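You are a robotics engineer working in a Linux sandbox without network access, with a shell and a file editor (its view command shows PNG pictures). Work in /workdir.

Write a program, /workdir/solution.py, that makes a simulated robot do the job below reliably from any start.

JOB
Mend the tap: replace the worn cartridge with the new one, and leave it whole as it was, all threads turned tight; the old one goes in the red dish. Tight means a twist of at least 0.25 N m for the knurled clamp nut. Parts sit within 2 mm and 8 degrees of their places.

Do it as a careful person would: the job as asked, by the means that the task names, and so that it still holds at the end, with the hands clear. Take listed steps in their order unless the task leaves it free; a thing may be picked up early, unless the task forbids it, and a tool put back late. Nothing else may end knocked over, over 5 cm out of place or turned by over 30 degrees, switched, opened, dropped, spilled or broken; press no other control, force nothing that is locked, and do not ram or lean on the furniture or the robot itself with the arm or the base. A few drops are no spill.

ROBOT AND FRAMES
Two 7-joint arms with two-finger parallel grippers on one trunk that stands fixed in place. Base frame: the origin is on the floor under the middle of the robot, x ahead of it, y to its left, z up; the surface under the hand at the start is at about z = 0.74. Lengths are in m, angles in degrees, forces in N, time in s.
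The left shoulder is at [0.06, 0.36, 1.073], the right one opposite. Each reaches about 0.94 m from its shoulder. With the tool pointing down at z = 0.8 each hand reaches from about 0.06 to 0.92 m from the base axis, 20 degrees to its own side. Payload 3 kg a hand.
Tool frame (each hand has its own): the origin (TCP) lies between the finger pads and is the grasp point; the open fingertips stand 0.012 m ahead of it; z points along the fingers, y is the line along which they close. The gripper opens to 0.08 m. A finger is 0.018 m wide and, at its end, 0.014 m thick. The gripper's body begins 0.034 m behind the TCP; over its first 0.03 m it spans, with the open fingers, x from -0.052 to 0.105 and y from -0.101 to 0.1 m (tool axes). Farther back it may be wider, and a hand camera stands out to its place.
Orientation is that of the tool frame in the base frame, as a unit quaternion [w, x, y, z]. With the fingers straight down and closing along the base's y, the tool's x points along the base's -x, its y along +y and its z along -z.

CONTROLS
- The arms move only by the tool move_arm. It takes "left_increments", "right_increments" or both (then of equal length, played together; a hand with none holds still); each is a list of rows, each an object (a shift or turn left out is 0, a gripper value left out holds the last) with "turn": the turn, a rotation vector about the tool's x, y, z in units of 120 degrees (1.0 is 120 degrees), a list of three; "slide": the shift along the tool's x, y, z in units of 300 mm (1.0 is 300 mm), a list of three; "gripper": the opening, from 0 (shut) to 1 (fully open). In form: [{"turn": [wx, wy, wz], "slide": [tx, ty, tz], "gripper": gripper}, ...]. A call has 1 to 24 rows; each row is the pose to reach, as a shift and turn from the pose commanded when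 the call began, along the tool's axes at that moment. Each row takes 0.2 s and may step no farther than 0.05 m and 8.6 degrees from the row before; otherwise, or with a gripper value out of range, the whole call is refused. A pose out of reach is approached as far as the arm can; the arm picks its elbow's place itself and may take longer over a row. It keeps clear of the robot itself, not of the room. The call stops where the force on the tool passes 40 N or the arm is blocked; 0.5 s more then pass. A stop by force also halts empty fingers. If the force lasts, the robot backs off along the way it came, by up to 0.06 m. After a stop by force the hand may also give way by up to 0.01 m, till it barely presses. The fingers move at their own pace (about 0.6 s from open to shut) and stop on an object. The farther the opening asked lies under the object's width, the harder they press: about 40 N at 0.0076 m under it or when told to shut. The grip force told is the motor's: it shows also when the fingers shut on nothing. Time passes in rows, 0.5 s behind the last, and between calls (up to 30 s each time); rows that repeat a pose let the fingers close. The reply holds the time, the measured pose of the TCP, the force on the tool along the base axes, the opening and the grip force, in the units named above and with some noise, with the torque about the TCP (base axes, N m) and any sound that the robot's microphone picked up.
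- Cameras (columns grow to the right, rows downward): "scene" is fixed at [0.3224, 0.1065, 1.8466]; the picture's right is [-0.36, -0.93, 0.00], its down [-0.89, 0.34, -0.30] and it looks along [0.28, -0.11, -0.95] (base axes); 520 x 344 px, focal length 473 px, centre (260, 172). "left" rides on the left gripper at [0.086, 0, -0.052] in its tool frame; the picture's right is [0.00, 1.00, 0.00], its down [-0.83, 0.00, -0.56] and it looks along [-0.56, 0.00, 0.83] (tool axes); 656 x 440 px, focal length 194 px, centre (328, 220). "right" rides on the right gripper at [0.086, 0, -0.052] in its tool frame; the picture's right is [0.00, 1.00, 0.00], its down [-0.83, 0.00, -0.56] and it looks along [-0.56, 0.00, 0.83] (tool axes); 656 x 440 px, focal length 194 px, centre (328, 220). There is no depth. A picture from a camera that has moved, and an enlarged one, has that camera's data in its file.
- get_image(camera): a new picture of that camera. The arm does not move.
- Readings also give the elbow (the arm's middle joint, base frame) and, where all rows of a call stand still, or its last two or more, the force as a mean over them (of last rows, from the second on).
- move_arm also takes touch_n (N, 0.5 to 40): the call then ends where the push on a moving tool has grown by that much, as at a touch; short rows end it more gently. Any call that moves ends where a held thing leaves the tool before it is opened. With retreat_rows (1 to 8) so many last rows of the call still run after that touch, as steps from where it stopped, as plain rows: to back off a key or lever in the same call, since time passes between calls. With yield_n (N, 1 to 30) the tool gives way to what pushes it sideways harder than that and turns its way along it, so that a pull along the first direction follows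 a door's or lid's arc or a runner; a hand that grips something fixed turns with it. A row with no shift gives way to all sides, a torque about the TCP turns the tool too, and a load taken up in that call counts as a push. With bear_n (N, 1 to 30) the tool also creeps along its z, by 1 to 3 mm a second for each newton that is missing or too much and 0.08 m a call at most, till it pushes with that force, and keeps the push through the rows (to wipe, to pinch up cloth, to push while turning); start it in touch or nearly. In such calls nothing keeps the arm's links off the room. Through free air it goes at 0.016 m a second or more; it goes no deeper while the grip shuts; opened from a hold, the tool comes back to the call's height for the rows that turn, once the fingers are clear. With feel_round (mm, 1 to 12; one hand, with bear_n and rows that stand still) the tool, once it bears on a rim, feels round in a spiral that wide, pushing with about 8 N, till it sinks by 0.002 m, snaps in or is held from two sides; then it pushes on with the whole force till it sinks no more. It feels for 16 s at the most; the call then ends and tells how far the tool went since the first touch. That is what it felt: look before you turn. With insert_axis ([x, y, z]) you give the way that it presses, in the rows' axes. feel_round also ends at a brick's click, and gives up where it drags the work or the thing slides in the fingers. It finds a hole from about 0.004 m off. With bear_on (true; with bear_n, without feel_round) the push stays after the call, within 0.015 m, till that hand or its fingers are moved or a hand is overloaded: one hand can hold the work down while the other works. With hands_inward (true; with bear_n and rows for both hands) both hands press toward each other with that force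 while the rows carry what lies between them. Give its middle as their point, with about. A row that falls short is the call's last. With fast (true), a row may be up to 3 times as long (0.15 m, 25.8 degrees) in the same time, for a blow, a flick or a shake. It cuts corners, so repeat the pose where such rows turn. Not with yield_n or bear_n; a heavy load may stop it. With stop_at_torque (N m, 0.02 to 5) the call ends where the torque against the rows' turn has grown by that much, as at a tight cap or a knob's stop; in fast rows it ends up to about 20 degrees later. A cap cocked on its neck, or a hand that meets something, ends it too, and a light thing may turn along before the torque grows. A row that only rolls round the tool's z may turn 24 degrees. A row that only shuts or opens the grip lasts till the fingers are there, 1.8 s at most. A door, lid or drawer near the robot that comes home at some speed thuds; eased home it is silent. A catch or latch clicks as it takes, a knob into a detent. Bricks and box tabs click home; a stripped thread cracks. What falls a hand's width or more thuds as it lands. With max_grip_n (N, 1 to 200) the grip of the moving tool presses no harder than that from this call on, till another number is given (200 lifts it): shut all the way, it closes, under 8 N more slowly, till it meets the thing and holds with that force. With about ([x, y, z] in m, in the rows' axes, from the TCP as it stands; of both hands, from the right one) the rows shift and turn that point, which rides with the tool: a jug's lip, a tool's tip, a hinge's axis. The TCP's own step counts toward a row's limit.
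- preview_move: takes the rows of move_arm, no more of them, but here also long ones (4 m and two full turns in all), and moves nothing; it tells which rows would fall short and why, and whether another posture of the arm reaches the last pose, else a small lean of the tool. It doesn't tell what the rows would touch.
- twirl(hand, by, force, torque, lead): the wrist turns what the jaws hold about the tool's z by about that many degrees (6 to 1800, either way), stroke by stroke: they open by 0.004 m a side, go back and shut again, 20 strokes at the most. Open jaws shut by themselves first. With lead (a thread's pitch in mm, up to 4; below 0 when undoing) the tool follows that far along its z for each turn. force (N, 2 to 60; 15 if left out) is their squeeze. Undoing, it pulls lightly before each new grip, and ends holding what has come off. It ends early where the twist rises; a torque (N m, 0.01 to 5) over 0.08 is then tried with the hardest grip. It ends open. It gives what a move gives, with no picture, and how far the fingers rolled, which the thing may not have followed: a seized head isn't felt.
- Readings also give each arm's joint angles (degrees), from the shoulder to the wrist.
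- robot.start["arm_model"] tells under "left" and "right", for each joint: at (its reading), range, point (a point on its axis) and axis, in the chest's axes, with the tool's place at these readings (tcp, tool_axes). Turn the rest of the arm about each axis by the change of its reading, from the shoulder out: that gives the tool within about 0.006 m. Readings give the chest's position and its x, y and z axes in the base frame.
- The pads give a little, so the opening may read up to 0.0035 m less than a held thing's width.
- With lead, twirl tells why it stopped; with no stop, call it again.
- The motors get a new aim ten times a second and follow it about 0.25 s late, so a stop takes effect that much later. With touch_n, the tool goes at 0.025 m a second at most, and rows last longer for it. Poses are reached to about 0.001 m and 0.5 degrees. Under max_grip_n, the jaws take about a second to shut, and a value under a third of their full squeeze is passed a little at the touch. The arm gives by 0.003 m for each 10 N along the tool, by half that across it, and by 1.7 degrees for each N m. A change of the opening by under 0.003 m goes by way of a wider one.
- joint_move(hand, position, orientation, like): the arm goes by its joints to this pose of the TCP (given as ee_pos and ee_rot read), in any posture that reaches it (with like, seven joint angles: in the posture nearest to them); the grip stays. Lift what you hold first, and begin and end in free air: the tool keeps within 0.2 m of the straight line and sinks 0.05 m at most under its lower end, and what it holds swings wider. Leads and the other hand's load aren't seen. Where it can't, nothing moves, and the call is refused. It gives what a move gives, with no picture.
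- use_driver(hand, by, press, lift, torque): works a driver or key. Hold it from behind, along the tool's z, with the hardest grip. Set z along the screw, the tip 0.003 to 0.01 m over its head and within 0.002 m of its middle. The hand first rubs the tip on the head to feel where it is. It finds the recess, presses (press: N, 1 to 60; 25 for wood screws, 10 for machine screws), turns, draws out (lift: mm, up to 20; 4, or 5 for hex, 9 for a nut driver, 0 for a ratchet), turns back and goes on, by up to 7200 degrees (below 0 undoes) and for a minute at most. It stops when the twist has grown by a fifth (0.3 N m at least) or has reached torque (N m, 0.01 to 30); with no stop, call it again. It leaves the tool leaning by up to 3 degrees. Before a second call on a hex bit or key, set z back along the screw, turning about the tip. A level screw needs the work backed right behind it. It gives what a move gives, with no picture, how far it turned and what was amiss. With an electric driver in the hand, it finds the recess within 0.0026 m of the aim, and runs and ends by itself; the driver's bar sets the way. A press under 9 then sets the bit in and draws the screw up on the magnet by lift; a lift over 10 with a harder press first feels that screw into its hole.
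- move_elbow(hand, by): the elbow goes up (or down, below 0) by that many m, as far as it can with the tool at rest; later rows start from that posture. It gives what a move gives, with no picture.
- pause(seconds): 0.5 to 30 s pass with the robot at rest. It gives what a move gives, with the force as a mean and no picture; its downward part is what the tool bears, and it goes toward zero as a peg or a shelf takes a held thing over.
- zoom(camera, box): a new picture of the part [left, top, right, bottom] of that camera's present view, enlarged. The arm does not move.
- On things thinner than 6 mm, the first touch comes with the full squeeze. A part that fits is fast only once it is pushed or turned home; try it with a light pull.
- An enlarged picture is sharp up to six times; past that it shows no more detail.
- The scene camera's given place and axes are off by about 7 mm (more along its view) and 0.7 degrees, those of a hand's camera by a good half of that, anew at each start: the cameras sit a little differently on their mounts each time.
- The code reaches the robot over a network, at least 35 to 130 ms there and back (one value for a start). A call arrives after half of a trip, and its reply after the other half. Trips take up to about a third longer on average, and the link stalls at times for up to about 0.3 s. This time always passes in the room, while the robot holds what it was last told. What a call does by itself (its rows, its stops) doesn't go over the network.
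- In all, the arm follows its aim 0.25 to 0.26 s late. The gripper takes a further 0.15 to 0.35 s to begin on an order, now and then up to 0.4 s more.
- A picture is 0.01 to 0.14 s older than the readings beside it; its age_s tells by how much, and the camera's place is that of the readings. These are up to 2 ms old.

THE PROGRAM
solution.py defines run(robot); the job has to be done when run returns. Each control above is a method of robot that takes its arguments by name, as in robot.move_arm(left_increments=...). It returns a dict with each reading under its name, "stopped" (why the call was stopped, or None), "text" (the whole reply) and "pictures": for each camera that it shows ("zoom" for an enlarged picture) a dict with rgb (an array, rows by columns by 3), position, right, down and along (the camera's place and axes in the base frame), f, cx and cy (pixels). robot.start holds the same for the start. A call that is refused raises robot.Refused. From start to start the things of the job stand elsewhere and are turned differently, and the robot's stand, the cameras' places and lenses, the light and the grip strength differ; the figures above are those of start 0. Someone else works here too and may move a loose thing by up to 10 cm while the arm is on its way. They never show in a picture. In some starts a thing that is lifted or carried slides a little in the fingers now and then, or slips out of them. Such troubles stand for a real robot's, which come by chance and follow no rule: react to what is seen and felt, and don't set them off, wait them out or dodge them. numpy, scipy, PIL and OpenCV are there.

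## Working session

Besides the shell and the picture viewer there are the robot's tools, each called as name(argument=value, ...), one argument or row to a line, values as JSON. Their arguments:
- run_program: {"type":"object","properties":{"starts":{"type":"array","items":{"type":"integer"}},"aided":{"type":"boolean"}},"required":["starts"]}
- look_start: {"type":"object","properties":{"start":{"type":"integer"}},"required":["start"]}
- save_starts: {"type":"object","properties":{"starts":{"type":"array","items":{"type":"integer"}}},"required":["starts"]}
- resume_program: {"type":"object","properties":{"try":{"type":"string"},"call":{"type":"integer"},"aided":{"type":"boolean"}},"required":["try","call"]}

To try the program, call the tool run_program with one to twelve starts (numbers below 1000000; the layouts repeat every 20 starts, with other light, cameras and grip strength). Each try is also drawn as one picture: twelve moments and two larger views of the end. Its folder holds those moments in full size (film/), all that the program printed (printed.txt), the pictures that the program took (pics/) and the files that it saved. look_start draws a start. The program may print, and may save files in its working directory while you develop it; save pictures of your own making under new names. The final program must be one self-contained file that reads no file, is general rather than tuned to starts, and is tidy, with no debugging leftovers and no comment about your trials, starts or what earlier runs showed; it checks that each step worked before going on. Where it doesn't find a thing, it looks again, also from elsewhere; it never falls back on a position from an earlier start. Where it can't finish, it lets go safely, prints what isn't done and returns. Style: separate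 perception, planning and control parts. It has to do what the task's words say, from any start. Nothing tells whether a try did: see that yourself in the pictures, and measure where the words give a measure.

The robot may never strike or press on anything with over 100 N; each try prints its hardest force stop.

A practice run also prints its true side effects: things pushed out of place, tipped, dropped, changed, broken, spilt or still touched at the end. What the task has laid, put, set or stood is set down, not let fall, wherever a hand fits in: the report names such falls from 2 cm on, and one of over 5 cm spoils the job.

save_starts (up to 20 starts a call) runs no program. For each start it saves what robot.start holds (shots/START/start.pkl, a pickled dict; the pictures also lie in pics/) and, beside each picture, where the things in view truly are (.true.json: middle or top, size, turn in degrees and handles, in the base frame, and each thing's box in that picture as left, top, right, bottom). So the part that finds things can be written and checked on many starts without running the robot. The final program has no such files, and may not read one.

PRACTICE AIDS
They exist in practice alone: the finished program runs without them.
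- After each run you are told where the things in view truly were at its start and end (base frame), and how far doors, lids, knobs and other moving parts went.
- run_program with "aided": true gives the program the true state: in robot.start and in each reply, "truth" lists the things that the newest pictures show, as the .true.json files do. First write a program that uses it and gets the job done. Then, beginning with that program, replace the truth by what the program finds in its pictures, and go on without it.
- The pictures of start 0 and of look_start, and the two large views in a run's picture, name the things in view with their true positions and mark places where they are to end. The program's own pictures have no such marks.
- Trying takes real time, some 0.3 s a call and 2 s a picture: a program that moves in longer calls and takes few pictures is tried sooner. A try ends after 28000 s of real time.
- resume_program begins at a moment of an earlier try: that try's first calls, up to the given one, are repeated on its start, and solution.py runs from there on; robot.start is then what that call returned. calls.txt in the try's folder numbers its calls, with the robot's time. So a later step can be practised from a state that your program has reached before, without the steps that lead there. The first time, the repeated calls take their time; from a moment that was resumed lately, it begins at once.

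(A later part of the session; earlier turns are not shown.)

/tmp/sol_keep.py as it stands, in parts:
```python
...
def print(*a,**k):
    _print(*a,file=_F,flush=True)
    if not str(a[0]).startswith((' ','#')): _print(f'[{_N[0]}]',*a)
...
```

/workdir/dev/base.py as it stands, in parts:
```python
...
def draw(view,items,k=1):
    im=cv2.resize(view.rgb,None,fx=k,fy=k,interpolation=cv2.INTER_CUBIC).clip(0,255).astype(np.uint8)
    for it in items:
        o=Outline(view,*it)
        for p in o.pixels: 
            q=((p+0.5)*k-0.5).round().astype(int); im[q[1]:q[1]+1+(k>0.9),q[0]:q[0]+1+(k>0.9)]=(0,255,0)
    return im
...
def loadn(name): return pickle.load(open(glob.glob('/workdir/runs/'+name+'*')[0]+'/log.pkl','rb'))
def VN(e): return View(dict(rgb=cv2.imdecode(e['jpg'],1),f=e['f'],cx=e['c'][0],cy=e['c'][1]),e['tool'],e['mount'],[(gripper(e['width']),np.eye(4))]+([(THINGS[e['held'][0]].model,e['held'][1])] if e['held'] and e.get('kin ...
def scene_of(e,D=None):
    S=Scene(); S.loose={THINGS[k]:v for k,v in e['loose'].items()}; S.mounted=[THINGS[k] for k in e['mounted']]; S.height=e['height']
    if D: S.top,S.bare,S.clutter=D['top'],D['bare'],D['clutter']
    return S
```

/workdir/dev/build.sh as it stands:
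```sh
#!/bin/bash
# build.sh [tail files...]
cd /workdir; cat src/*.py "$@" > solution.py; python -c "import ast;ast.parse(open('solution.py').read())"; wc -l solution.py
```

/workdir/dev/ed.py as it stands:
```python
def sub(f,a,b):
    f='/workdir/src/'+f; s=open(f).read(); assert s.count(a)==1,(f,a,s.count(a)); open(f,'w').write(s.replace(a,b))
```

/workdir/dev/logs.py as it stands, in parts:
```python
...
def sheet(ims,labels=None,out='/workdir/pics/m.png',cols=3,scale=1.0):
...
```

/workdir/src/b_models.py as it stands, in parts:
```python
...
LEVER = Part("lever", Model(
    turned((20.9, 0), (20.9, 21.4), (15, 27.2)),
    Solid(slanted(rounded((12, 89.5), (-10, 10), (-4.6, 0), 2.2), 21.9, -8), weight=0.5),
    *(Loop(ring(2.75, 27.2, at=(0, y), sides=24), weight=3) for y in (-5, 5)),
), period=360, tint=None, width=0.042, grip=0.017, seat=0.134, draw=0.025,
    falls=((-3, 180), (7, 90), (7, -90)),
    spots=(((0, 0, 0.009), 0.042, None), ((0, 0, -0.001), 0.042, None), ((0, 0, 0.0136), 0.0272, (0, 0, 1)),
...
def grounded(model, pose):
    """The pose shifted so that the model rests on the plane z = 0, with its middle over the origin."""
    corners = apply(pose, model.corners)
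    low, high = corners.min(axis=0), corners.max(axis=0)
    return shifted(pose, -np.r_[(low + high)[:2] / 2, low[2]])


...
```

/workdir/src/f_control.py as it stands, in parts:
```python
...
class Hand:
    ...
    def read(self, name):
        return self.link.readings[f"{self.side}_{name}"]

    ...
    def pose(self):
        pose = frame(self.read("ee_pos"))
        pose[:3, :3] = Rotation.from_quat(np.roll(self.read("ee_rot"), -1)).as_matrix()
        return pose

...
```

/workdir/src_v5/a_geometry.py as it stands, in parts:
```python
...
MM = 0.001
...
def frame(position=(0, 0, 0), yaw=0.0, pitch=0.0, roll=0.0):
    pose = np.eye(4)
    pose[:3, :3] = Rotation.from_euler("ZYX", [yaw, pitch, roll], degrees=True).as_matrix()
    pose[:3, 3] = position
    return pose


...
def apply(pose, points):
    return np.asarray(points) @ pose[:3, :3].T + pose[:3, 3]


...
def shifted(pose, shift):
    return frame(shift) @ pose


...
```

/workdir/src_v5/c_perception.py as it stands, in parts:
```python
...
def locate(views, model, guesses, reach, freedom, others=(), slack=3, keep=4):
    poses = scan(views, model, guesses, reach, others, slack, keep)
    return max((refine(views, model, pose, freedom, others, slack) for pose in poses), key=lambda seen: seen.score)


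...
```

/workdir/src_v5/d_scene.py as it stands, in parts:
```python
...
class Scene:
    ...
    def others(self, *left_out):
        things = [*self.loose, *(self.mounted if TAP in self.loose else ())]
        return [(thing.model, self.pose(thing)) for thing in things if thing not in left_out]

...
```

View /workdir/runs/056_start6/film.png

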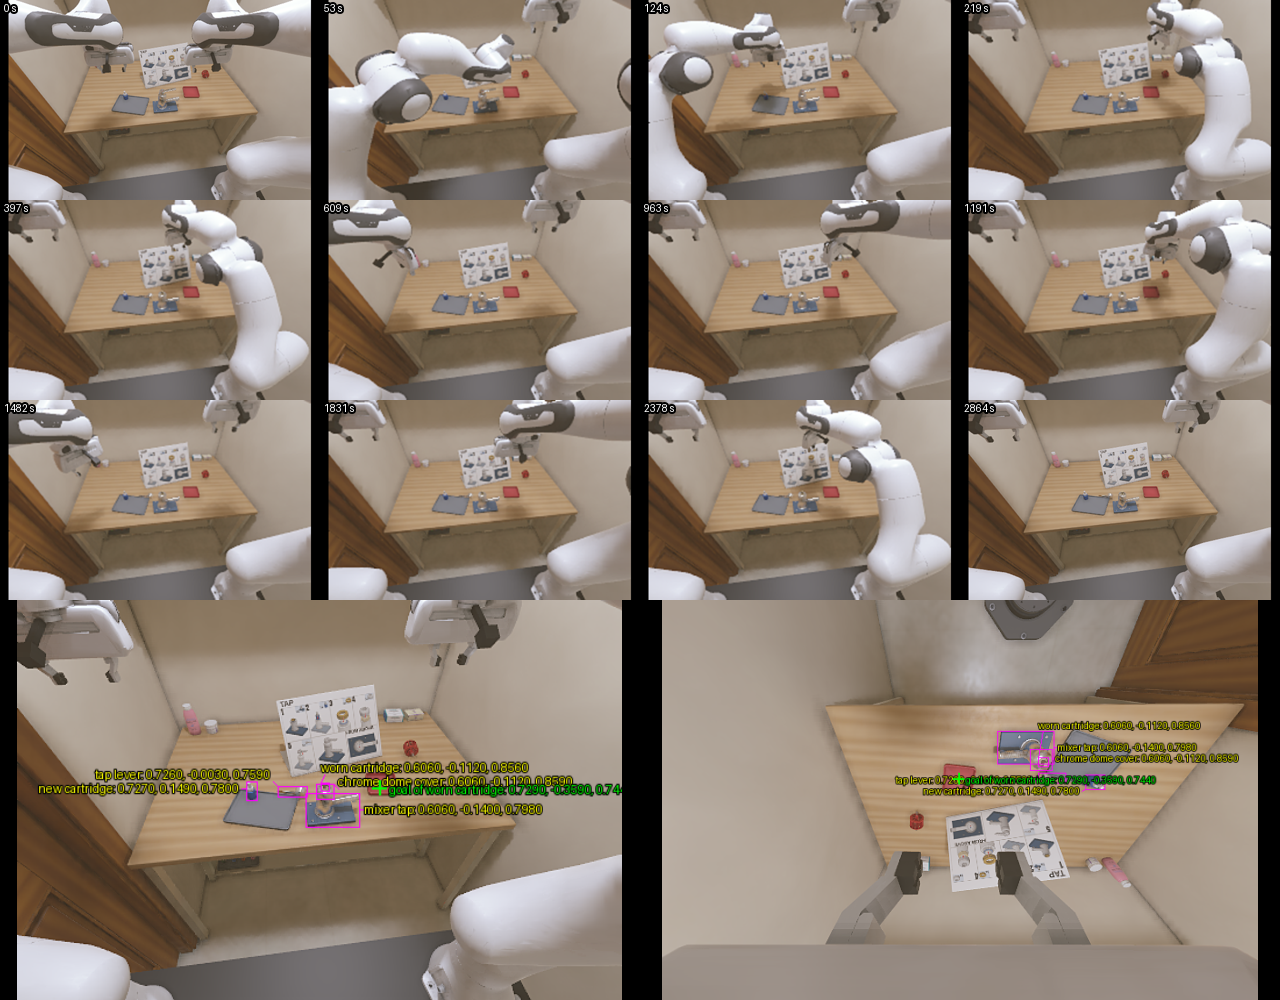

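```bash
cd /workdir/dev && cat > t47.py <<'EOF'
from base import *
D=loadn('056_start6'); L=D['log']
T=[e for e in L if e['call']>170 and e['call']<=181]
print([(e['call'],e.get('kind')) for e in T]); t=T[-1]['truth']['tap lever']; print(t)
V3=[e for e in T if e.get('kind')=='fit_askew'][-3:]
views=[VN(e) for e in V3]; S=scene_of(V3[-1],D); oth=S.others(LEVER)
best=[]
for roll in (116,-116):
    for pitch in (0,4,8):
        g=shifted(grounded(LEVER.model,frame(yaw=63,pitch=pitch,roll=roll)),[0.726,-0.003,S.height])
        s=locate(views,LEVER.model,[g],(0.014,)*3,(5*MM,5*MM,5*MM,8,8,8),oth,slack=6,keep=6); best.append(s)
        print(roll,pitch,round(s.score,2),Rotation.from_matrix(s.pose[:3,:3]).as_euler('ZYX',degrees=True).round(1),round(apply(s.pose,LEVER.model.corners)[:,2].min(),4))
s=max(best,key=lambda s:s.score)
sheet([v.rgb for v in views]+[draw(v,[(LEVER.model,s.pose,oth)]) for v in views],['']*6,cols=3,scale=.8)
# height of the centre of mass over all roll angles
C=LEVER.model.corners
for com in ((0.006,0,0.0148),(0.009,0,0.016)):
    out=[]
    for roll in range(80,181,4):
        hs=[((apply(frame(pitch=p,roll=roll),com)[2]-apply(frame(pitch=p,roll=roll),C)[:,2].min())*1000,p) for p in np.arange(-15,15,.5)]
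        out.append((roll,*[round(float(x),1) for x in min(hs)]))
    print(out)
import re,collections
c=collections.Counter()
for f in glob.glob('/workdir/runs/0*/log.txt'):
    for m in set(re.findall(r'fit_\w+ (lever|new cartridge|worn cartridge|dome cover|clamp nut) .*ttilt (\d+)',open(f).read())):
        if int(m[1])>30: c[m[0],int(m[1])]+=1
print(sorted(c.items()))
EOF
timeout 300 python t47.py; cat ../src/c_perception.py | grep -n "CLEAR\|FAIR\|FAINT\|HINT" | head
```

```text
[(171, 'fit_around'), (174, 'fit_askew'), (177, 'fit_askew'), (181, 'fit_askew')]
{'name': 'tap lever', 'centre': [0.726, -0.003, 0.759], 'size': [0.111, 0.042, 0.036], 'yaw': 63.0, 'tilt': 116, 'foot_top_z': [0.73, 0.788]}
116 0 0.07 [ 61.6   2.8 117.4] 0.7387
116 4 0.07 [ 60.    8.7 116.8] 0.7331
116 8 0.07 [ 61.1  13.4 117.2] 0.7274
-116 0 0.29 [  63.4    1.1 -114.9] 0.7388
-116 4 0.29 [  63.5    1.4 -115. ] 0.7387
-116 8 0.29 [  63.5    1.6 -115. ] 0.7388
[(80, 22.0, 10.5), (84, 21.4, 9.0), (88, 20.6, 8.0), (92, 20.4, 7.0), (96, 20.8, 6.5), (100, 21.1, 5.5), (104, 21.3, 5.0), (108, 21.4, 4.5), (112, 21.4, 4.0), (116, 21.3, 3.0), (120, 21.1, 2.5), (124, 20.9, 1.5), (128, 20.4, 1.0), (132, 19.9, 0.0), (136, 19.4, -0.5), (140, 19.2, -1.0), (144, 19.0, -1.5), (148, 18.6, -1.5), (152, 18.2, -2.0), (156, 17.7, -2.5), (160, 17.1, -3.0), (164, 16.5, -3.5), (168, 15.7, -3.5), (172, 15.0, -4.0), (176, 14.2, -4.0), (180, 13.8, -4.0)]
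[(80, 21.7, 10.5), (84, 21.0, 9.0), (88, 20.2, 8.0), (92, 20.0, 7.0), (96, 20.3, 6.5), (100, 20.6, 5.5), (104, 20.8, 5.0), (108, 20.8, 4.5), (112, 20.8, 4.0), (116, 20.7, 3.0), (120, 20.4, 2.5), (124, 20.1, 1.5), (128, 19.6, 1.0), (132, 19.1, 0.0), (136, 18.6, -0.5), (140, 18.4, -1.0), (144, 18.1, -1.5), (148, 17.7, -1.5), (152, 17.2, -2.0), (156, 16.7, -2.5), (160, 16.2, -3.0), (164, 15.5, -3.0), (168, 14.7, -3.5), (172, 14.0, -4.0), (176, 13.3, -4.0), (180, 12.8, -4.0)]
[(('clamp nut', 180), 1), (('dome cover', 180), 2), (('lever', 87), 1), (('lever', 89), 1), (('lever', 90), 4), (('lever', 91), 2), (('lever', 92), 1), (('lever', 116), 1), (('lever', 154), 1), (('lever', 175), 5), (('lever', 176), 1), (('lever', 177), 1), (('lever', 178), 1), (('new cartridge', 90), 6), (('worn cartridge', 56), 1), (('worn cartridge', 59), 1), (('worn cartridge', 63), 1), (('worn cartridge', 67), 1), (('worn cartridge', 83), 1), (('worn cartridge', 88), 1), (('worn cartridge', 89), 1), (('worn cartridge', 90), 6), (('worn cartridge', 91), 1), (('worn cartridge', 92), 1)]
8:HINT, FAINT, FAIR, CLEAR = 0.13, 0.19, 0.23, 0.3
302:    starts = [(view, seen.pose) for view, seen in zip(views, sightings) if seen.score > FAINT]
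```

View /workdir/pics/m.png

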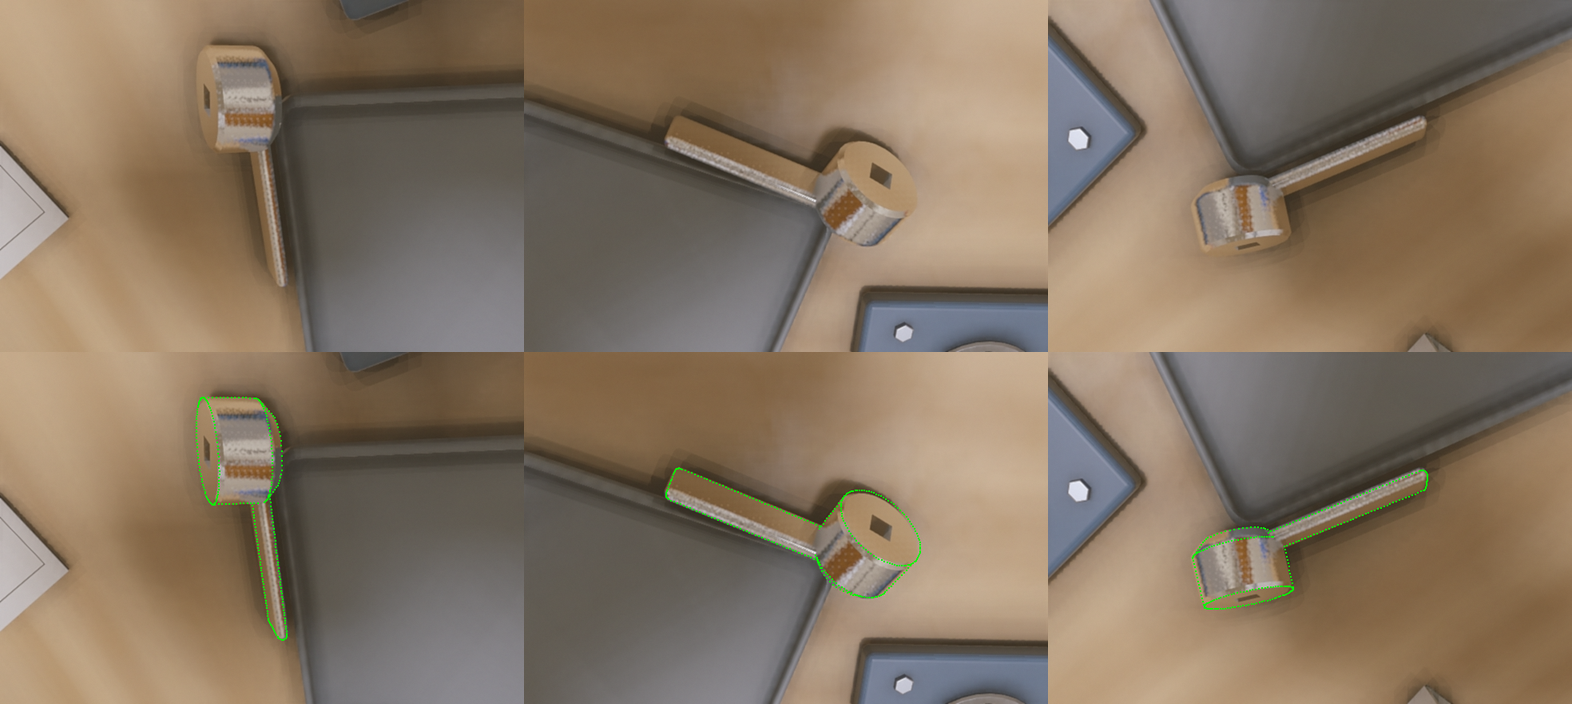

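```bash
cd /workdir/dev && python - <<'EOF'
from ed import *
sub('b_models.py','''    falls=((-3, 180), (7, 90), (7, -90)),''','''    falls=((-3, 180), *((pitch, side * roll) for pitch, roll in ((7, 90), (3, 116), (-1, 148)) for side in (-1, 1))),''')
EOF
./lg.sh 056_start6 735 769 170 | grep -v joint_move | tail -14; ./lg.sh 056_start3 218 240 170 | tail -22; grep -h LEAN ../runs/056_start[123]/log.txt | tr -d '\n'; echo; python mkresume.py 056_start6 82 "take the lever" lever && cd .. && dev/build.sh dev/tail.py dev/resume.py
```

```text
 #741 fit_around3 lever s=0.19 p=[ 0.9071 -0.285 0.7607] yaw=16.7 tilt=90.0 err [ 208.5 -256. -2.4] tyaw 63.0 ttilt 116
 #741 fit_askew3 lever s=0.24 p=[ 0.9171 -0.2826 0.7659] yaw=13.8 tilt=88.0 err [ 217.5 -255.6 -6.4] tyaw 63.0 ttilt 116
 #744 fit_again1 lever s=0.40 p=[ 0.9168 -0.2827 0.7659] yaw=16.2 tilt=88.0 err [ 216.1 -254.6 -6.4] tyaw 63.0 ttilt 116
 #747 fit_again1 lever s=0.18 p=[ 0.9175 -0.281 0.7659] yaw=21.0 tilt=88.0 err [ 214.7 -250.9 -6.4] tyaw 63.0 ttilt 116
 #759 fit_again3 lever s=0.25 p=[ 0.9171 -0.2832 0.7659] yaw=13.9 tilt=88.0 err [ 217.4 -256.1 -6.4] tyaw 63.0 ttilt 116
 #763 t=2349 r play ['touch_n'] p=[0.8917, -0.2749, 0.786] F=[0.7, 0.4, 0.0] Tz=-0.01 w=0.0452 g=0.0 TOUCH4
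 #768 fit_again1 red dish s=0.60 p=[ 0.7295 -0.3593 0.7398] yaw=-7.2 err [ 0.5 -0.3 -0.4] tyaw -97.0
Trying to take the lever off: the right hand met something on its way.
#768 t=2359 pick ['lever'] []
 #218 fit_on_tap1 clamp nut s=0.47 p=[ 0.622 -0.0142 0.8472] yaw=-133.7 tilt=0.6 gap [ 0.3 -0.3 -0.2] err [ 0. -0.2 -0.8] tyaw -153.0
 #220 t=615 l joint_move ['hand', 'position', 'orientation', 'like'] p=[0.6218, -0.0144, 0.9645] F=[0.0, 0.1, -0.1] Tz=0.02 w=0.0715 g=0.1 [32.0, 27.9, 2.0, 95.4, -1.6, 5
#220 t=615 fit ['dome cover'] []
#220 t=615 pick ['dome cover'] []
 #224 t=634 r joint_move ['hand', 'position', 'orientation', 'like'] p=[0.6364, -0.1923, 0.9645] F=[1.0, -0.6, -0.3] Tz=0.02 w=0.0783 g=0.0 [14.0, 15.8, -1.3, 141.9, -12.
 #225 fit_again1 dome cover s=0.43 p=[ 0.6691 -0.1806 0.7393] yaw=-160.0 err [0.1 0.4 0.3] tyaw -162.0
Trying to fit the dome cover: the right arm did not get to its goal.
#226 t=636 fit ['dome cover'] []
#226 t=636 pick ['dome cover'] []
 #228 t=640 r joint_move ['hand', 'position', 'orientation', 'like'] p=[0.6377, -0.1908, 0.9647] F=[0.7, -0.2, -0.5] Tz=-0.05 w=0.0783 g=0.1 [13.3, 15.9, -0.6, 141.6, -12
 #231 fit_again1 dome cover s=0.50 p=[ 0.6686 -0.1809 0.7393] yaw=-160.0 err [-0.4 0.1 0.3] tyaw -162.0
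 #233 fit_again1 dome cover s=0.45 p=[ 0.6689 -0.1808 0.7393] yaw=-160.0 err [-0.1 0.2 0.3] tyaw -162.0
 #235 t=653 r play ['touch_n'] p=[0.6687, -0.1818, 0.7543] F=[0.0, 0.0, -1.2] Tz=0.0 w=0.0783 g=0.2 
 #236 t=654 r set_fingers [] p=[0.6687, -0.1818, 0.7541] F=[-0.5, 0.0, -0.4] Tz=0.0 w=0.0553 g=28.0 
 #237 t=656 r play ['touch_n'] p=[0.6692, -0.1813, 0.7747] F=[0.4, 0.3, 0.1] Tz=-0.03 w=0.0553 g=27.7 
 LEAN dome cover 0
#238 t=659 seat [] ['right']
 #240 fit_again1 tap s=0.48 p=[ 0.6215 -0.0138 0.7393] yaw=-130.1 err [ 0. 0.5 -0.2] tyaw -130.0
   LEAN lever 0   LEAN dome cover 0   LEAN clamp nut 0   LEAN worn cartridge 0   LEAN new cartridge 50   LEAN new cartridge 0   LEAN clamp nut 38   LEAN clamp nut 0   LEAN dome cover 50   LEAN dome cover 0   LEAN lever 50   LEAN lever 0   LEAN lever 0   LEAN dome cover 0   LEAN clamp nut 0   LEAN worn cartridge 0   LEAN new cartridge 50   LEAN new cartridge 0   LEAN clamp nut 0   LEAN dome cover 50   LEAN dome cover 0   LEAN lever 50   LEAN lever 0   LEAN lever 0   LEAN dome cover 0   LEAN clamp nut 0   LEAN worn cartridge 0   LEAN new cartridge 0   LEAN clamp nut 38   LEAN clamp nut 0   LEAN dome cover 0   LEAN lever 50   LEAN lever 0
75 ['tap', 'red dish', 'tray', 'new cartridge'] ['worn cartridge', 'clamp nut', 'dome cover', 'lever'] 106820
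1898 solution.py
```

resume_program(
  try="056_start6",
  call=82,
  aided=true,
)

```text
start 6: the program ran to its end; ended at 1332 s after 346 calls; force stops 0; side effects: none; picture: runs/057_start6/film.png
truly, at the start (base frame, m): mixer tap middle [0.606, -0.14, 0.798], turned -90.0 degrees; new cartridge middle [0.727, 0.149, 0.78], turned 143.0 degrees; chrome dome cover middle [0.606, -0.112, 0.859], turned -90.0 degrees; tap lever middle [0.606, -0.146, 0.892], turned -90.0 degrees; mixer scrap top [0.729, -0.359, 0.744], turned -97.0 degrees; grey parts tray middle [0.659, 0.109, 0.746], turned -107.0 degrees
truly, at the end (base frame, m): mixer tap middle [0.606, -0.14, 0.798], turned -90.0 degrees; new cartridge middle [0.607, -0.112, 0.856], turned 90.0 degrees; chrome dome cover middle [0.607, -0.112, 0.859], turned -91.0 degrees; tap lever middle [0.606, -0.146, 0.892], turned -90.0 degrees; worn cartridge middle [0.729, -0.36, 0.78], turned -140.0 degrees; mixer scrap top [0.729, -0.359, 0.744], turned -97.0 degrees
truly, parts that move: baby oil bottle flip lid turns from 0 (shut) to 150 (open) degrees: -0 at the start, -0 to -0 on the way, -0 at the end
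[344] The tap is mended.
```

```bash
cd /workdir && dev/build.sh && awk 'length>120' solution.py | wc -l; grep -c "_pk\|pickle\|open(" solution.py; cp solution.py dev/clean_058.py
```

```text
1818 solution.py
0
0
```

run_program(
  starts=[1010,1011,1012,1013,1014,1015,1016,1017,1018,1019],
)

```text
start 1010: the program ran to its end; ended at 589 s after 218 calls; force stops 0; side effects: none; picture: runs/058_start1010/film.png
truly, at the start (base frame, m): mixer tap middle [0.705, -0.114, 0.798], turned -113.0 degrees; new cartridge middle [0.656, 0.114, 0.78], turned -119.0 degrees; chrome dome cover middle [0.716, -0.089, 0.859], turned -113.0 degrees; tap lever middle [0.702, -0.12, 0.892], turned -113.0 degrees; mixer scrap top [0.618, -0.316, 0.744], turned -109.0 degrees; red dish middle [0.618, -0.316, 0.751], turned -109.0 degrees
truly, at the end (base frame, m): mixer tap middle [0.705, -0.114, 0.798], turned -113.0 degrees; new cartridge middle [0.716, -0.089, 0.856], turned -113.0 degrees; chrome dome cover middle [0.716, -0.089, 0.859], turned -113.0 degrees; tap lever middle [0.702, -0.121, 0.892], turned -113.0 degrees; worn cartridge middle [0.618, -0.318, 0.78], turned -140.0 degrees; mixer scrap top [0.618, -0.316, 0.744], turned -109.0 degrees
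The tap is mended.

start 1011: the program ran to its end; ended at 649 s after 241 calls; force stops 0; side effects: none; picture: runs/058_start1011/film.png
truly, at the start (base frame, m): mixer tap middle [0.605, 0.035, 0.798], turned -141.0 degrees; new cartridge middle [0.482, 0.315, 0.777], turned -162.0 degrees; chrome dome cover middle [0.627, 0.052, 0.859], turned -141.0 degrees; tap lever middle [0.6, 0.031, 0.892], turned -141.0 degrees; mixer scrap top [0.694, -0.194, 0.744], turned -68.0 degrees; grey parts tray middle [0.655, 0.343, 0.746], turned -71.0 degrees; red dish middle [0.694, -0.194, 0.751], turned -68.0 degrees
truly, at the end (base frame, m): mixer tap middle [0.605, 0.035, 0.798], turned -141.0 degrees; new cartridge middle [0.627, 0.052, 0.856], turned 39.0 degrees; chrome dome cover middle [0.627, 0.052, 0.859], turned -141.0 degrees; knurled clamp nut middle [0.627, 0.052, 0.855], turned -154.0 degrees; tap lever middle [0.6, 0.031, 0.892], turned -142.0 degrees; worn cartridge middle [0.693, -0.194, 0.78], turned -120.0 degrees; mixer scrap top [0.694, -0.194, 0.744], turned -68.0 degrees
Trying to fit the new cartridge: the new cartridge slipped out of the fingers.
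The tap is mended.

start 1012: the program ran to its end; ended at 644 s after 241 calls; force stops 0; side effects: none; picture: runs/058_start1012/film.png
truly, at the start (base frame, m): mixer tap middle [0.509, -0.031, 0.798], turned -66.0 degrees; new cartridge middle [0.559, 0.183, 0.78], turned 81.0 degrees; chrome dome cover middle [0.498, -0.006, 0.859], turned -66.0 degrees; tap lever middle [0.512, -0.037, 0.892], turned -66.0 degrees; mixer scrap top [0.575, -0.221, 0.744], turned -84.0 degrees; grey parts tray middle [0.519, 0.271, 0.746], turned -68.0 degrees; red dish middle [0.575, -0.221, 0.751], turned -84.0 degrees
truly, at the end (base frame, m): mixer tap middle [0.509, -0.031, 0.798], turned -67.0 degrees; new cartridge middle [0.498, -0.005, 0.856], turned 114.0 degrees; chrome dome cover middle [0.499, -0.006, 0.859], turned -63.0 degrees; tap lever middle [0.512, -0.037, 0.892], turned -67.0 degrees; worn cartridge middle [0.575, -0.221, 0.78], turned -121.0 degrees; mixer scrap top [0.575, -0.221, 0.744], turned -84.0 degrees
The tap is mended.

start 1013: the program ran to its end; ended at 1390 s after 562 calls; force stops 0; side effects: none; picture: runs/058_start1013/film.png
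truly, at the start (base frame, m): mixer tap middle [0.562, -0.126, 0.798], turned -131.0 degrees; new cartridge middle [0.554, 0.131, 0.78], turned 72.0 degrees; chrome dome cover middle [0.58, -0.105, 0.859], turned -131.0 degrees; tap lever middle [0.557, -0.131, 0.892], turned -131.0 degrees; mixer scrap top [0.519, -0.317, 0.744], turned -101.0 degrees; red dish middle [0.519, -0.317, 0.751], turned -101.0 degrees; grey parts tray middle [0.614, 0.203, 0.746], turned -104.0 degrees
truly, at the end (base frame, m): mixer tap middle [0.561, -0.126, 0.798], turned -131.0 degrees; new cartridge middle [0.579, -0.106, 0.856], turned 48.0 degrees; chrome dome cover middle [0.58, -0.106, 0.859], turned -130.0 degrees; tap lever middle [0.557, -0.131, 0.892], turned -131.0 degrees; worn cartridge middle [0.519, -0.318, 0.78], turned -120.0 degrees; mixer scrap top [0.519, -0.317, 0.744], turned -101.0 degrees
Trying to fit the lever: the tap is not where it was.
Trying to fit the lever: the tap is not where it was.
Trying to fit the lever: it is not fast.
Trying to fit the lever: the tap is not where it was.
Trying to fit the lever: the tap is not where it was.
Trying to fit the lever: the tap is not where it was.
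The tap is mended.

start 1014: the program ran to its end; ended at 620 s after 231 calls; force stops 0; side effects: none; picture: runs/058_start1014/film.png
truly, at the start (base frame, m): mixer tap middle [0.684, 0.054, 0.798], turned -52.0 degrees; new cartridge middle [0.612, 0.51, 0.777], turned -75.0 degrees; chrome dome cover middle [0.667, 0.076, 0.859], turned -52.0 degrees; tap lever middle [0.688, 0.049, 0.892], turned -52.0 degrees; mixer scrap top [0.577, -0.181, 0.744], turned -65.0 degrees; grey parts tray middle [0.541, 0.327, 0.746], turned -87.0 degrees; red dish middle [0.577, -0.181, 0.751], turned -65.0 degrees
truly, at the end (base frame, m): mixer tap middle [0.684, 0.054, 0.798], turned -52.0 degrees; new cartridge middle [0.667, 0.076, 0.856], turned -52.0 degrees; chrome dome cover middle [0.668, 0.076, 0.859], turned -57.0 degrees; tap lever middle [0.688, 0.049, 0.892], turned -52.0 degrees; worn cartridge middle [0.578, -0.181, 0.78], turned -95.0 degrees; mixer scrap top [0.577, -0.181, 0.744], turned -65.0 degrees
The tap is mended.

start 1015: the program ran to its end; ended at 698 s after 235 calls; force stops 0; side effects: none; picture: runs/058_start1015/film.png
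truly, at the start (base frame, m): mixer tap middle [0.704, -0.073, 0.798], turned -116.0 degrees; new cartridge middle [0.756, 0.134, 0.777], turned 74.0 degrees; chrome dome cover middle [0.716, -0.049, 0.859], turned -116.0 degrees; tap lever middle [0.701, -0.079, 0.892], turned -116.0 degrees; mixer scrap top [0.561, -0.276, 0.744], turned -65.0 degrees; red dish middle [0.561, -0.276, 0.751], turned -65.0 degrees; grey parts tray middle [0.563, 0.189, 0.746], turned -88.0 degrees
truly, at the end (base frame, m): mixer tap middle [0.704, -0.073, 0.798], turned -116.0 degrees; new cartridge middle [0.716, -0.049, 0.856], turned 65.0 degrees; chrome dome cover middle [0.717, -0.049, 0.859], turned -116.0 degrees; tap lever middle [0.701, -0.079, 0.892], turned -116.0 degrees; worn cartridge middle [0.56, -0.275, 0.78], turned -120.0 degrees; mixer scrap top [0.561, -0.276, 0.744], turned -65.0 degrees
The tap is mended.

start 1016: the program ran to its end; ended at 724 s after 269 calls; force stops 0; side effects: none; picture: runs/058_start1016/film.png
truly, at the start (base frame, m): mixer tap middle [0.543, -0.001, 0.798], turned -97.0 degrees; new cartridge middle [0.572, 0.305, 0.78], turned 144.0 degrees; chrome dome cover middle [0.547, 0.026, 0.859], turned -97.0 degrees; tap lever middle [0.542, -0.008, 0.892], turned -97.0 degrees; mixer scrap top [0.465, -0.188, 0.744], turned -81.0 degrees; grey parts tray middle [0.541, 0.327, 0.746], turned -106.0 degrees
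truly, at the end (base frame, m): mixer tap middle [0.543, -0.001, 0.798], turned -98.0 degrees; chrome dome cover middle [0.546, 0.027, 0.859], turned -94.0 degrees; tap lever middle [0.542, -0.008, 0.892], turned -97.0 degrees; worn cartridge middle [0.465, -0.188, 0.78], turned -79.0 degrees; mixer scrap top [0.465, -0.188, 0.744], turned -81.0 degrees
truly, parts that move: baby oil bottle flip lid turns from 0 (shut) to 150 (open) degrees: -0 at the start, -0 to -0 on the way, -0 at the end
Trying to fit the lever: the lever is not where it was.
The tap is mended.

start 1017: the program ran to its end; ended at 2506 s after 985 calls; force stops 0; side effects: mixer worn on the floor; mixer worn was dropped, not set down; picture: runs/058_start1017/film.png
truly, at the start (base frame, m): mixer tap middle [0.643, -0.102, 0.798], turned -87.0 degrees; new cartridge middle [0.67, 0.119, 0.78], turned 112.0 degrees; chrome dome cover middle [0.642, -0.074, 0.859], turned -87.0 degrees; tap lever middle [0.643, -0.108, 0.892], turned -87.0 degrees; mixer scrap top [0.632, -0.315, 0.744], turned -114.0 degrees; red dish middle [0.632, -0.315, 0.751], turned -114.0 degrees; grey parts tray middle [0.691, 0.182, 0.746], turned -106.0 degrees
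truly, at the end (base frame, m): mixer tap middle [0.643, -0.102, 0.798], turned -87.0 degrees; new cartridge middle [0.67, 0.119, 0.78], turned 112.0 degrees; chrome dome cover middle [0.561, -0.439, 0.752], turned -100.0 degrees; knurled clamp nut middle [0.511, 0.049, 0.747], turned 100.0 degrees; tap lever middle [0.643, -0.502, 0.758], turned -140.0 degrees; worn cartridge middle [0.053, -0.246, 0.017], turned 115.0 degrees; mixer scrap top [0.632, -0.315, 0.744], turned -114.0 degrees
truly, parts that move: baby oil bottle flip lid turns from 0 (shut) to 150 (open) degrees: -0 at the start, -0 to -0 on the way, -0 at the end
Trying to put the worn cartridge in the red dish: the worn cartridge slipped out of the fingers.
Trying to put the worn cartridge in the red dish: the worn cartridge is not found.
Trying to put the worn cartridge in the red dish: the worn cartridge is not found.
Trying to put the worn cartridge in the red dish: the worn cartridge is not found.
Trying to put the worn cartridge in the red dish: the worn cartridge is not found.
Trying to put the worn cartridge in the red dish: the worn cartridge is not found.
Trying to put the worn cartridge in the red dish: the worn cartridge is not found.
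Not done: put the worn cartridge in the red dish; fit the new cartridge; fit the clamp nut; fit the dome cover; fit the lever; see that the worn cartridge is still in the dish; clear the hands.

start 1018: the program ran to its end; ended at 638 s after 226 calls; force stops 0; side effects: none; picture: runs/058_start1018/film.png
truly, at the start (base frame, m): mixer tap middle [0.597, -0.046, 0.798], turned -51.0 degrees; new cartridge middle [0.405, 0.255, 0.777], turned -109.0 degrees; chrome dome cover middle [0.58, -0.025, 0.859], turned -51.0 degrees; tap lever middle [0.601, -0.051, 0.892], turned -51.0 degrees; mixer scrap top [0.572, -0.255, 0.744], turned -119.0 degrees; red dish middle [0.572, -0.255, 0.751], turned -119.0 degrees; paddle wheel middle [0.775, -0.445, 0.769], turned -100.0 degrees; grey parts tray middle [0.573, 0.221, 0.746], turned -103.0 degrees; tap leaflet middle [0.832, 0.04, 0.873], turned -95.0 degrees
truly, at the end (base frame, m): mixer tap middle [0.597, -0.046, 0.798], turned -51.0 degrees; new cartridge middle [0.58, -0.025, 0.856], turned -51.0 degrees; chrome dome cover middle [0.579, -0.025, 0.859], turned -41.0 degrees; tap lever middle [0.601, -0.052, 0.892], turned -51.0 degrees; worn cartridge middle [0.572, -0.256, 0.78], turned -120.0 degrees; mixer scrap top [0.572, -0.255, 0.744], turned -119.0 degrees
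The tap is mended.

start 1019: the program ran to its end; ended at 611 s after 212 calls; force stops 0; side effects: none; picture: runs/058_start1019/film.png
truly, at the start (base frame, m): mixer tap middle [0.469, -0.007, 0.798], turned -53.0 degrees; new cartridge middle [0.413, 0.273, 0.777], turned -81.0 degrees; chrome dome cover middle [0.453, 0.015, 0.859], turned -53.0 degrees; tap lever middle [0.473, -0.012, 0.892], turned -53.0 degrees; mixer scrap top [0.523, -0.235, 0.744], turned -66.0 degrees; red dish middle [0.523, -0.235, 0.751], turned -66.0 degrees; paddle wheel middle [0.775, -0.395, 0.769], turned -100.0 degrees; grey parts tray middle [0.586, 0.253, 0.746], turned -92.0 degrees
truly, at the end (base frame, m): mixer tap middle [0.469, -0.007, 0.798], turned -53.0 degrees; new cartridge middle [0.452, 0.016, 0.856], turned -53.0 degrees; chrome dome cover middle [0.453, 0.015, 0.859], turned -54.0 degrees; tap lever middle [0.473, -0.012, 0.892], turned -53.0 degrees; worn cartridge middle [0.523, -0.234, 0.78], turned -100.0 degrees; mixer scrap top [0.523, -0.235, 0.744], turned -66.0 degrees
The tap is mended.
```

```bash
cd /workdir && cmp solution.py dev/clean_058.py && echo same; ls runs/058_start1013 runs/058_start1013/pics | head -12; head -3 runs/058_start1013/calls.txt | cut -c1-200; python - <<'EOF'
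from PIL import Image, ImageDraw
ims=[]
for s in range(1010,1020):
    im=Image.open(f'/workdir/runs/058_start{s}/film.png').convert('RGB'); w,h=im.size
    c=im.crop((0,600,w//2,h)).resize((512,320)); ImageDraw.Draw(c).text((4,4),str(s),fill=(255,255,0)); ims.append(c)
S=Image.new('RGB',(512*3,320*4))
for i,c in enumerate(ims): S.paste(c,(512*(i%3),320*(i//3)))
S.save('/workdir/pics/ends.png')
EOF
cat dev/zm.py
```

```text
same
runs/058_start1013:
calls.txt
film
film.png
pics
printed.txt
solution.py

runs/058_start1013/pics:
000_left.json
000_left.png
000_right.json
1 2.2 s move_arm
2 4.5 s move_arm
3 4.6 s get_image
# zm.py RUNDIR calls...  -> pics/m.png (pictures of a run without log)
import sys,glob
from PIL import Image,ImageDraw
d=glob.glob('/workdir/runs/'+sys.argv[1]+'*')[0]
calls=[l.split() for l in open(d+'/calls.txt')]
z=[int(c[0]) for c in calls if c[3]=='zoom']; fs=sorted(glob.glob(d+'/pics/*zoom.png'))
assert len(z)==len(fs),(len(z),len(fs))
a,b=int(sys.argv[2]),int(sys.argv[3]); sel=[(c,f) for c,f in zip(z,fs) if a<=c<=b]
n=3; W=Image.new('RGB',(492*n,330*((len(sel)+n-1)//n)))
for i,(c,f) in enumerate(sel):
    im=Image.open(f).convert('RGB').resize((492,330)); ImageDraw.Draw(im).text((4,4),str(c),fill=(255,0,0),font_size=22); W.paste(im,(492*(i%n),330*(i//n)))
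W.save('/workdir/pics/m.png')
print(' '.join(f"{c[0]}:{c[3][0]}{float(c[1])-float(p[1]):.0f}" for p,c in zip(calls,calls[1:]) if a<=int(c[0])<=b))
```

View /workdir/pics/ends.png

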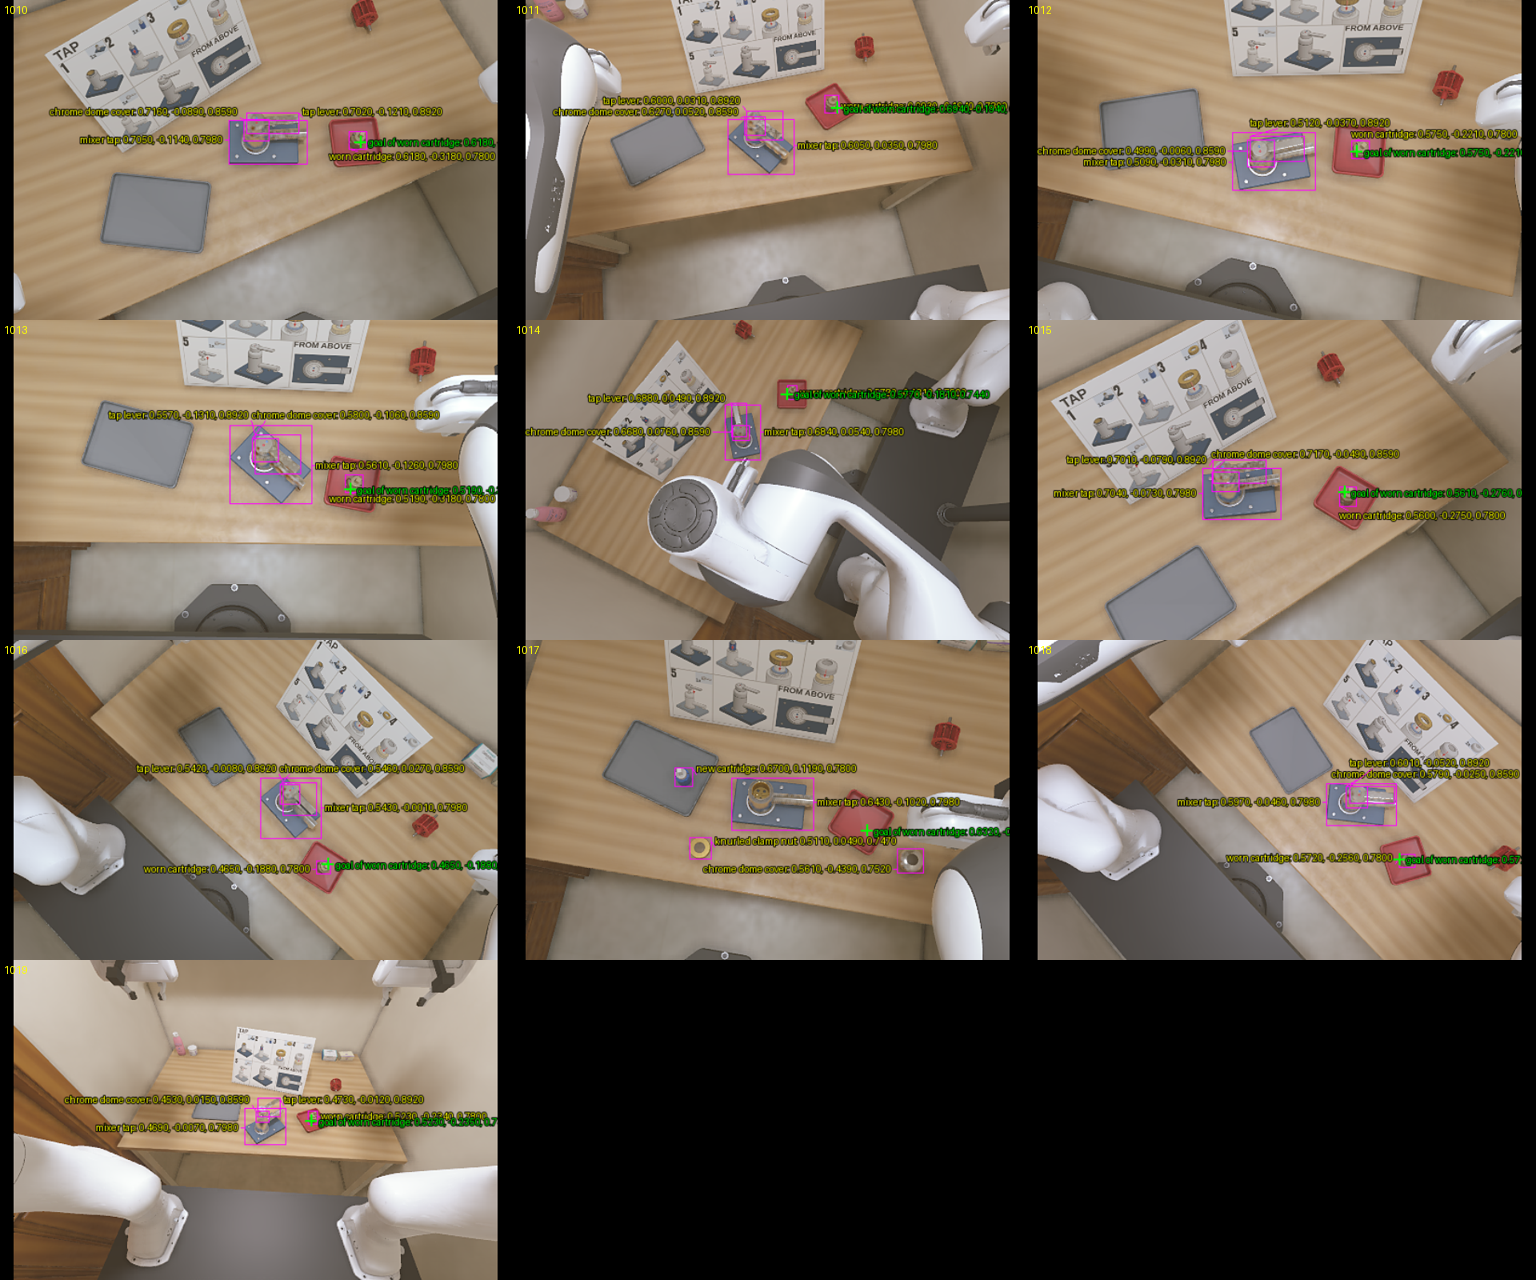

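View /workdir/runs/058_start1013/film.png

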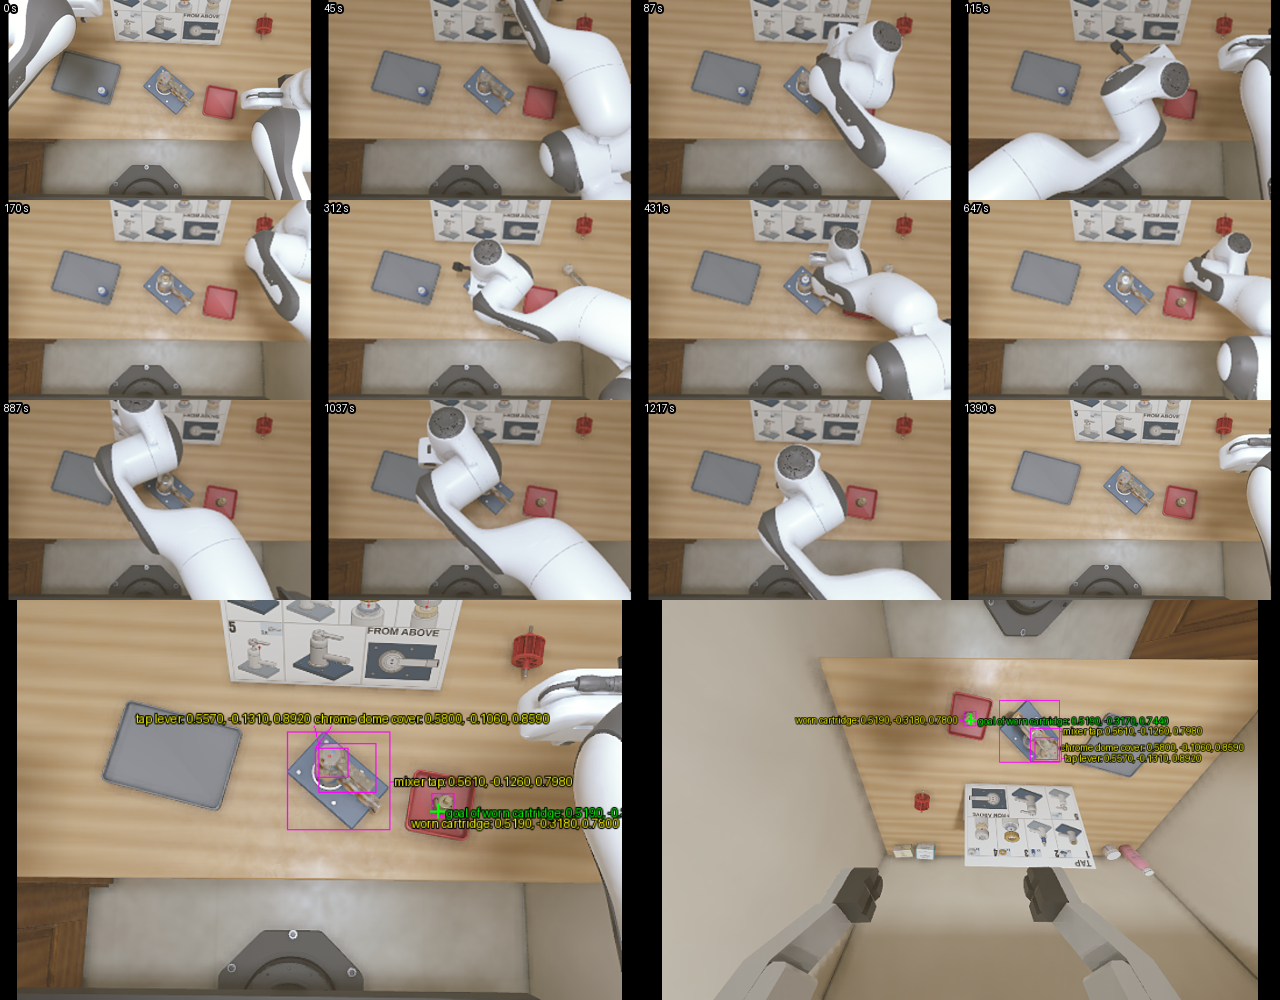

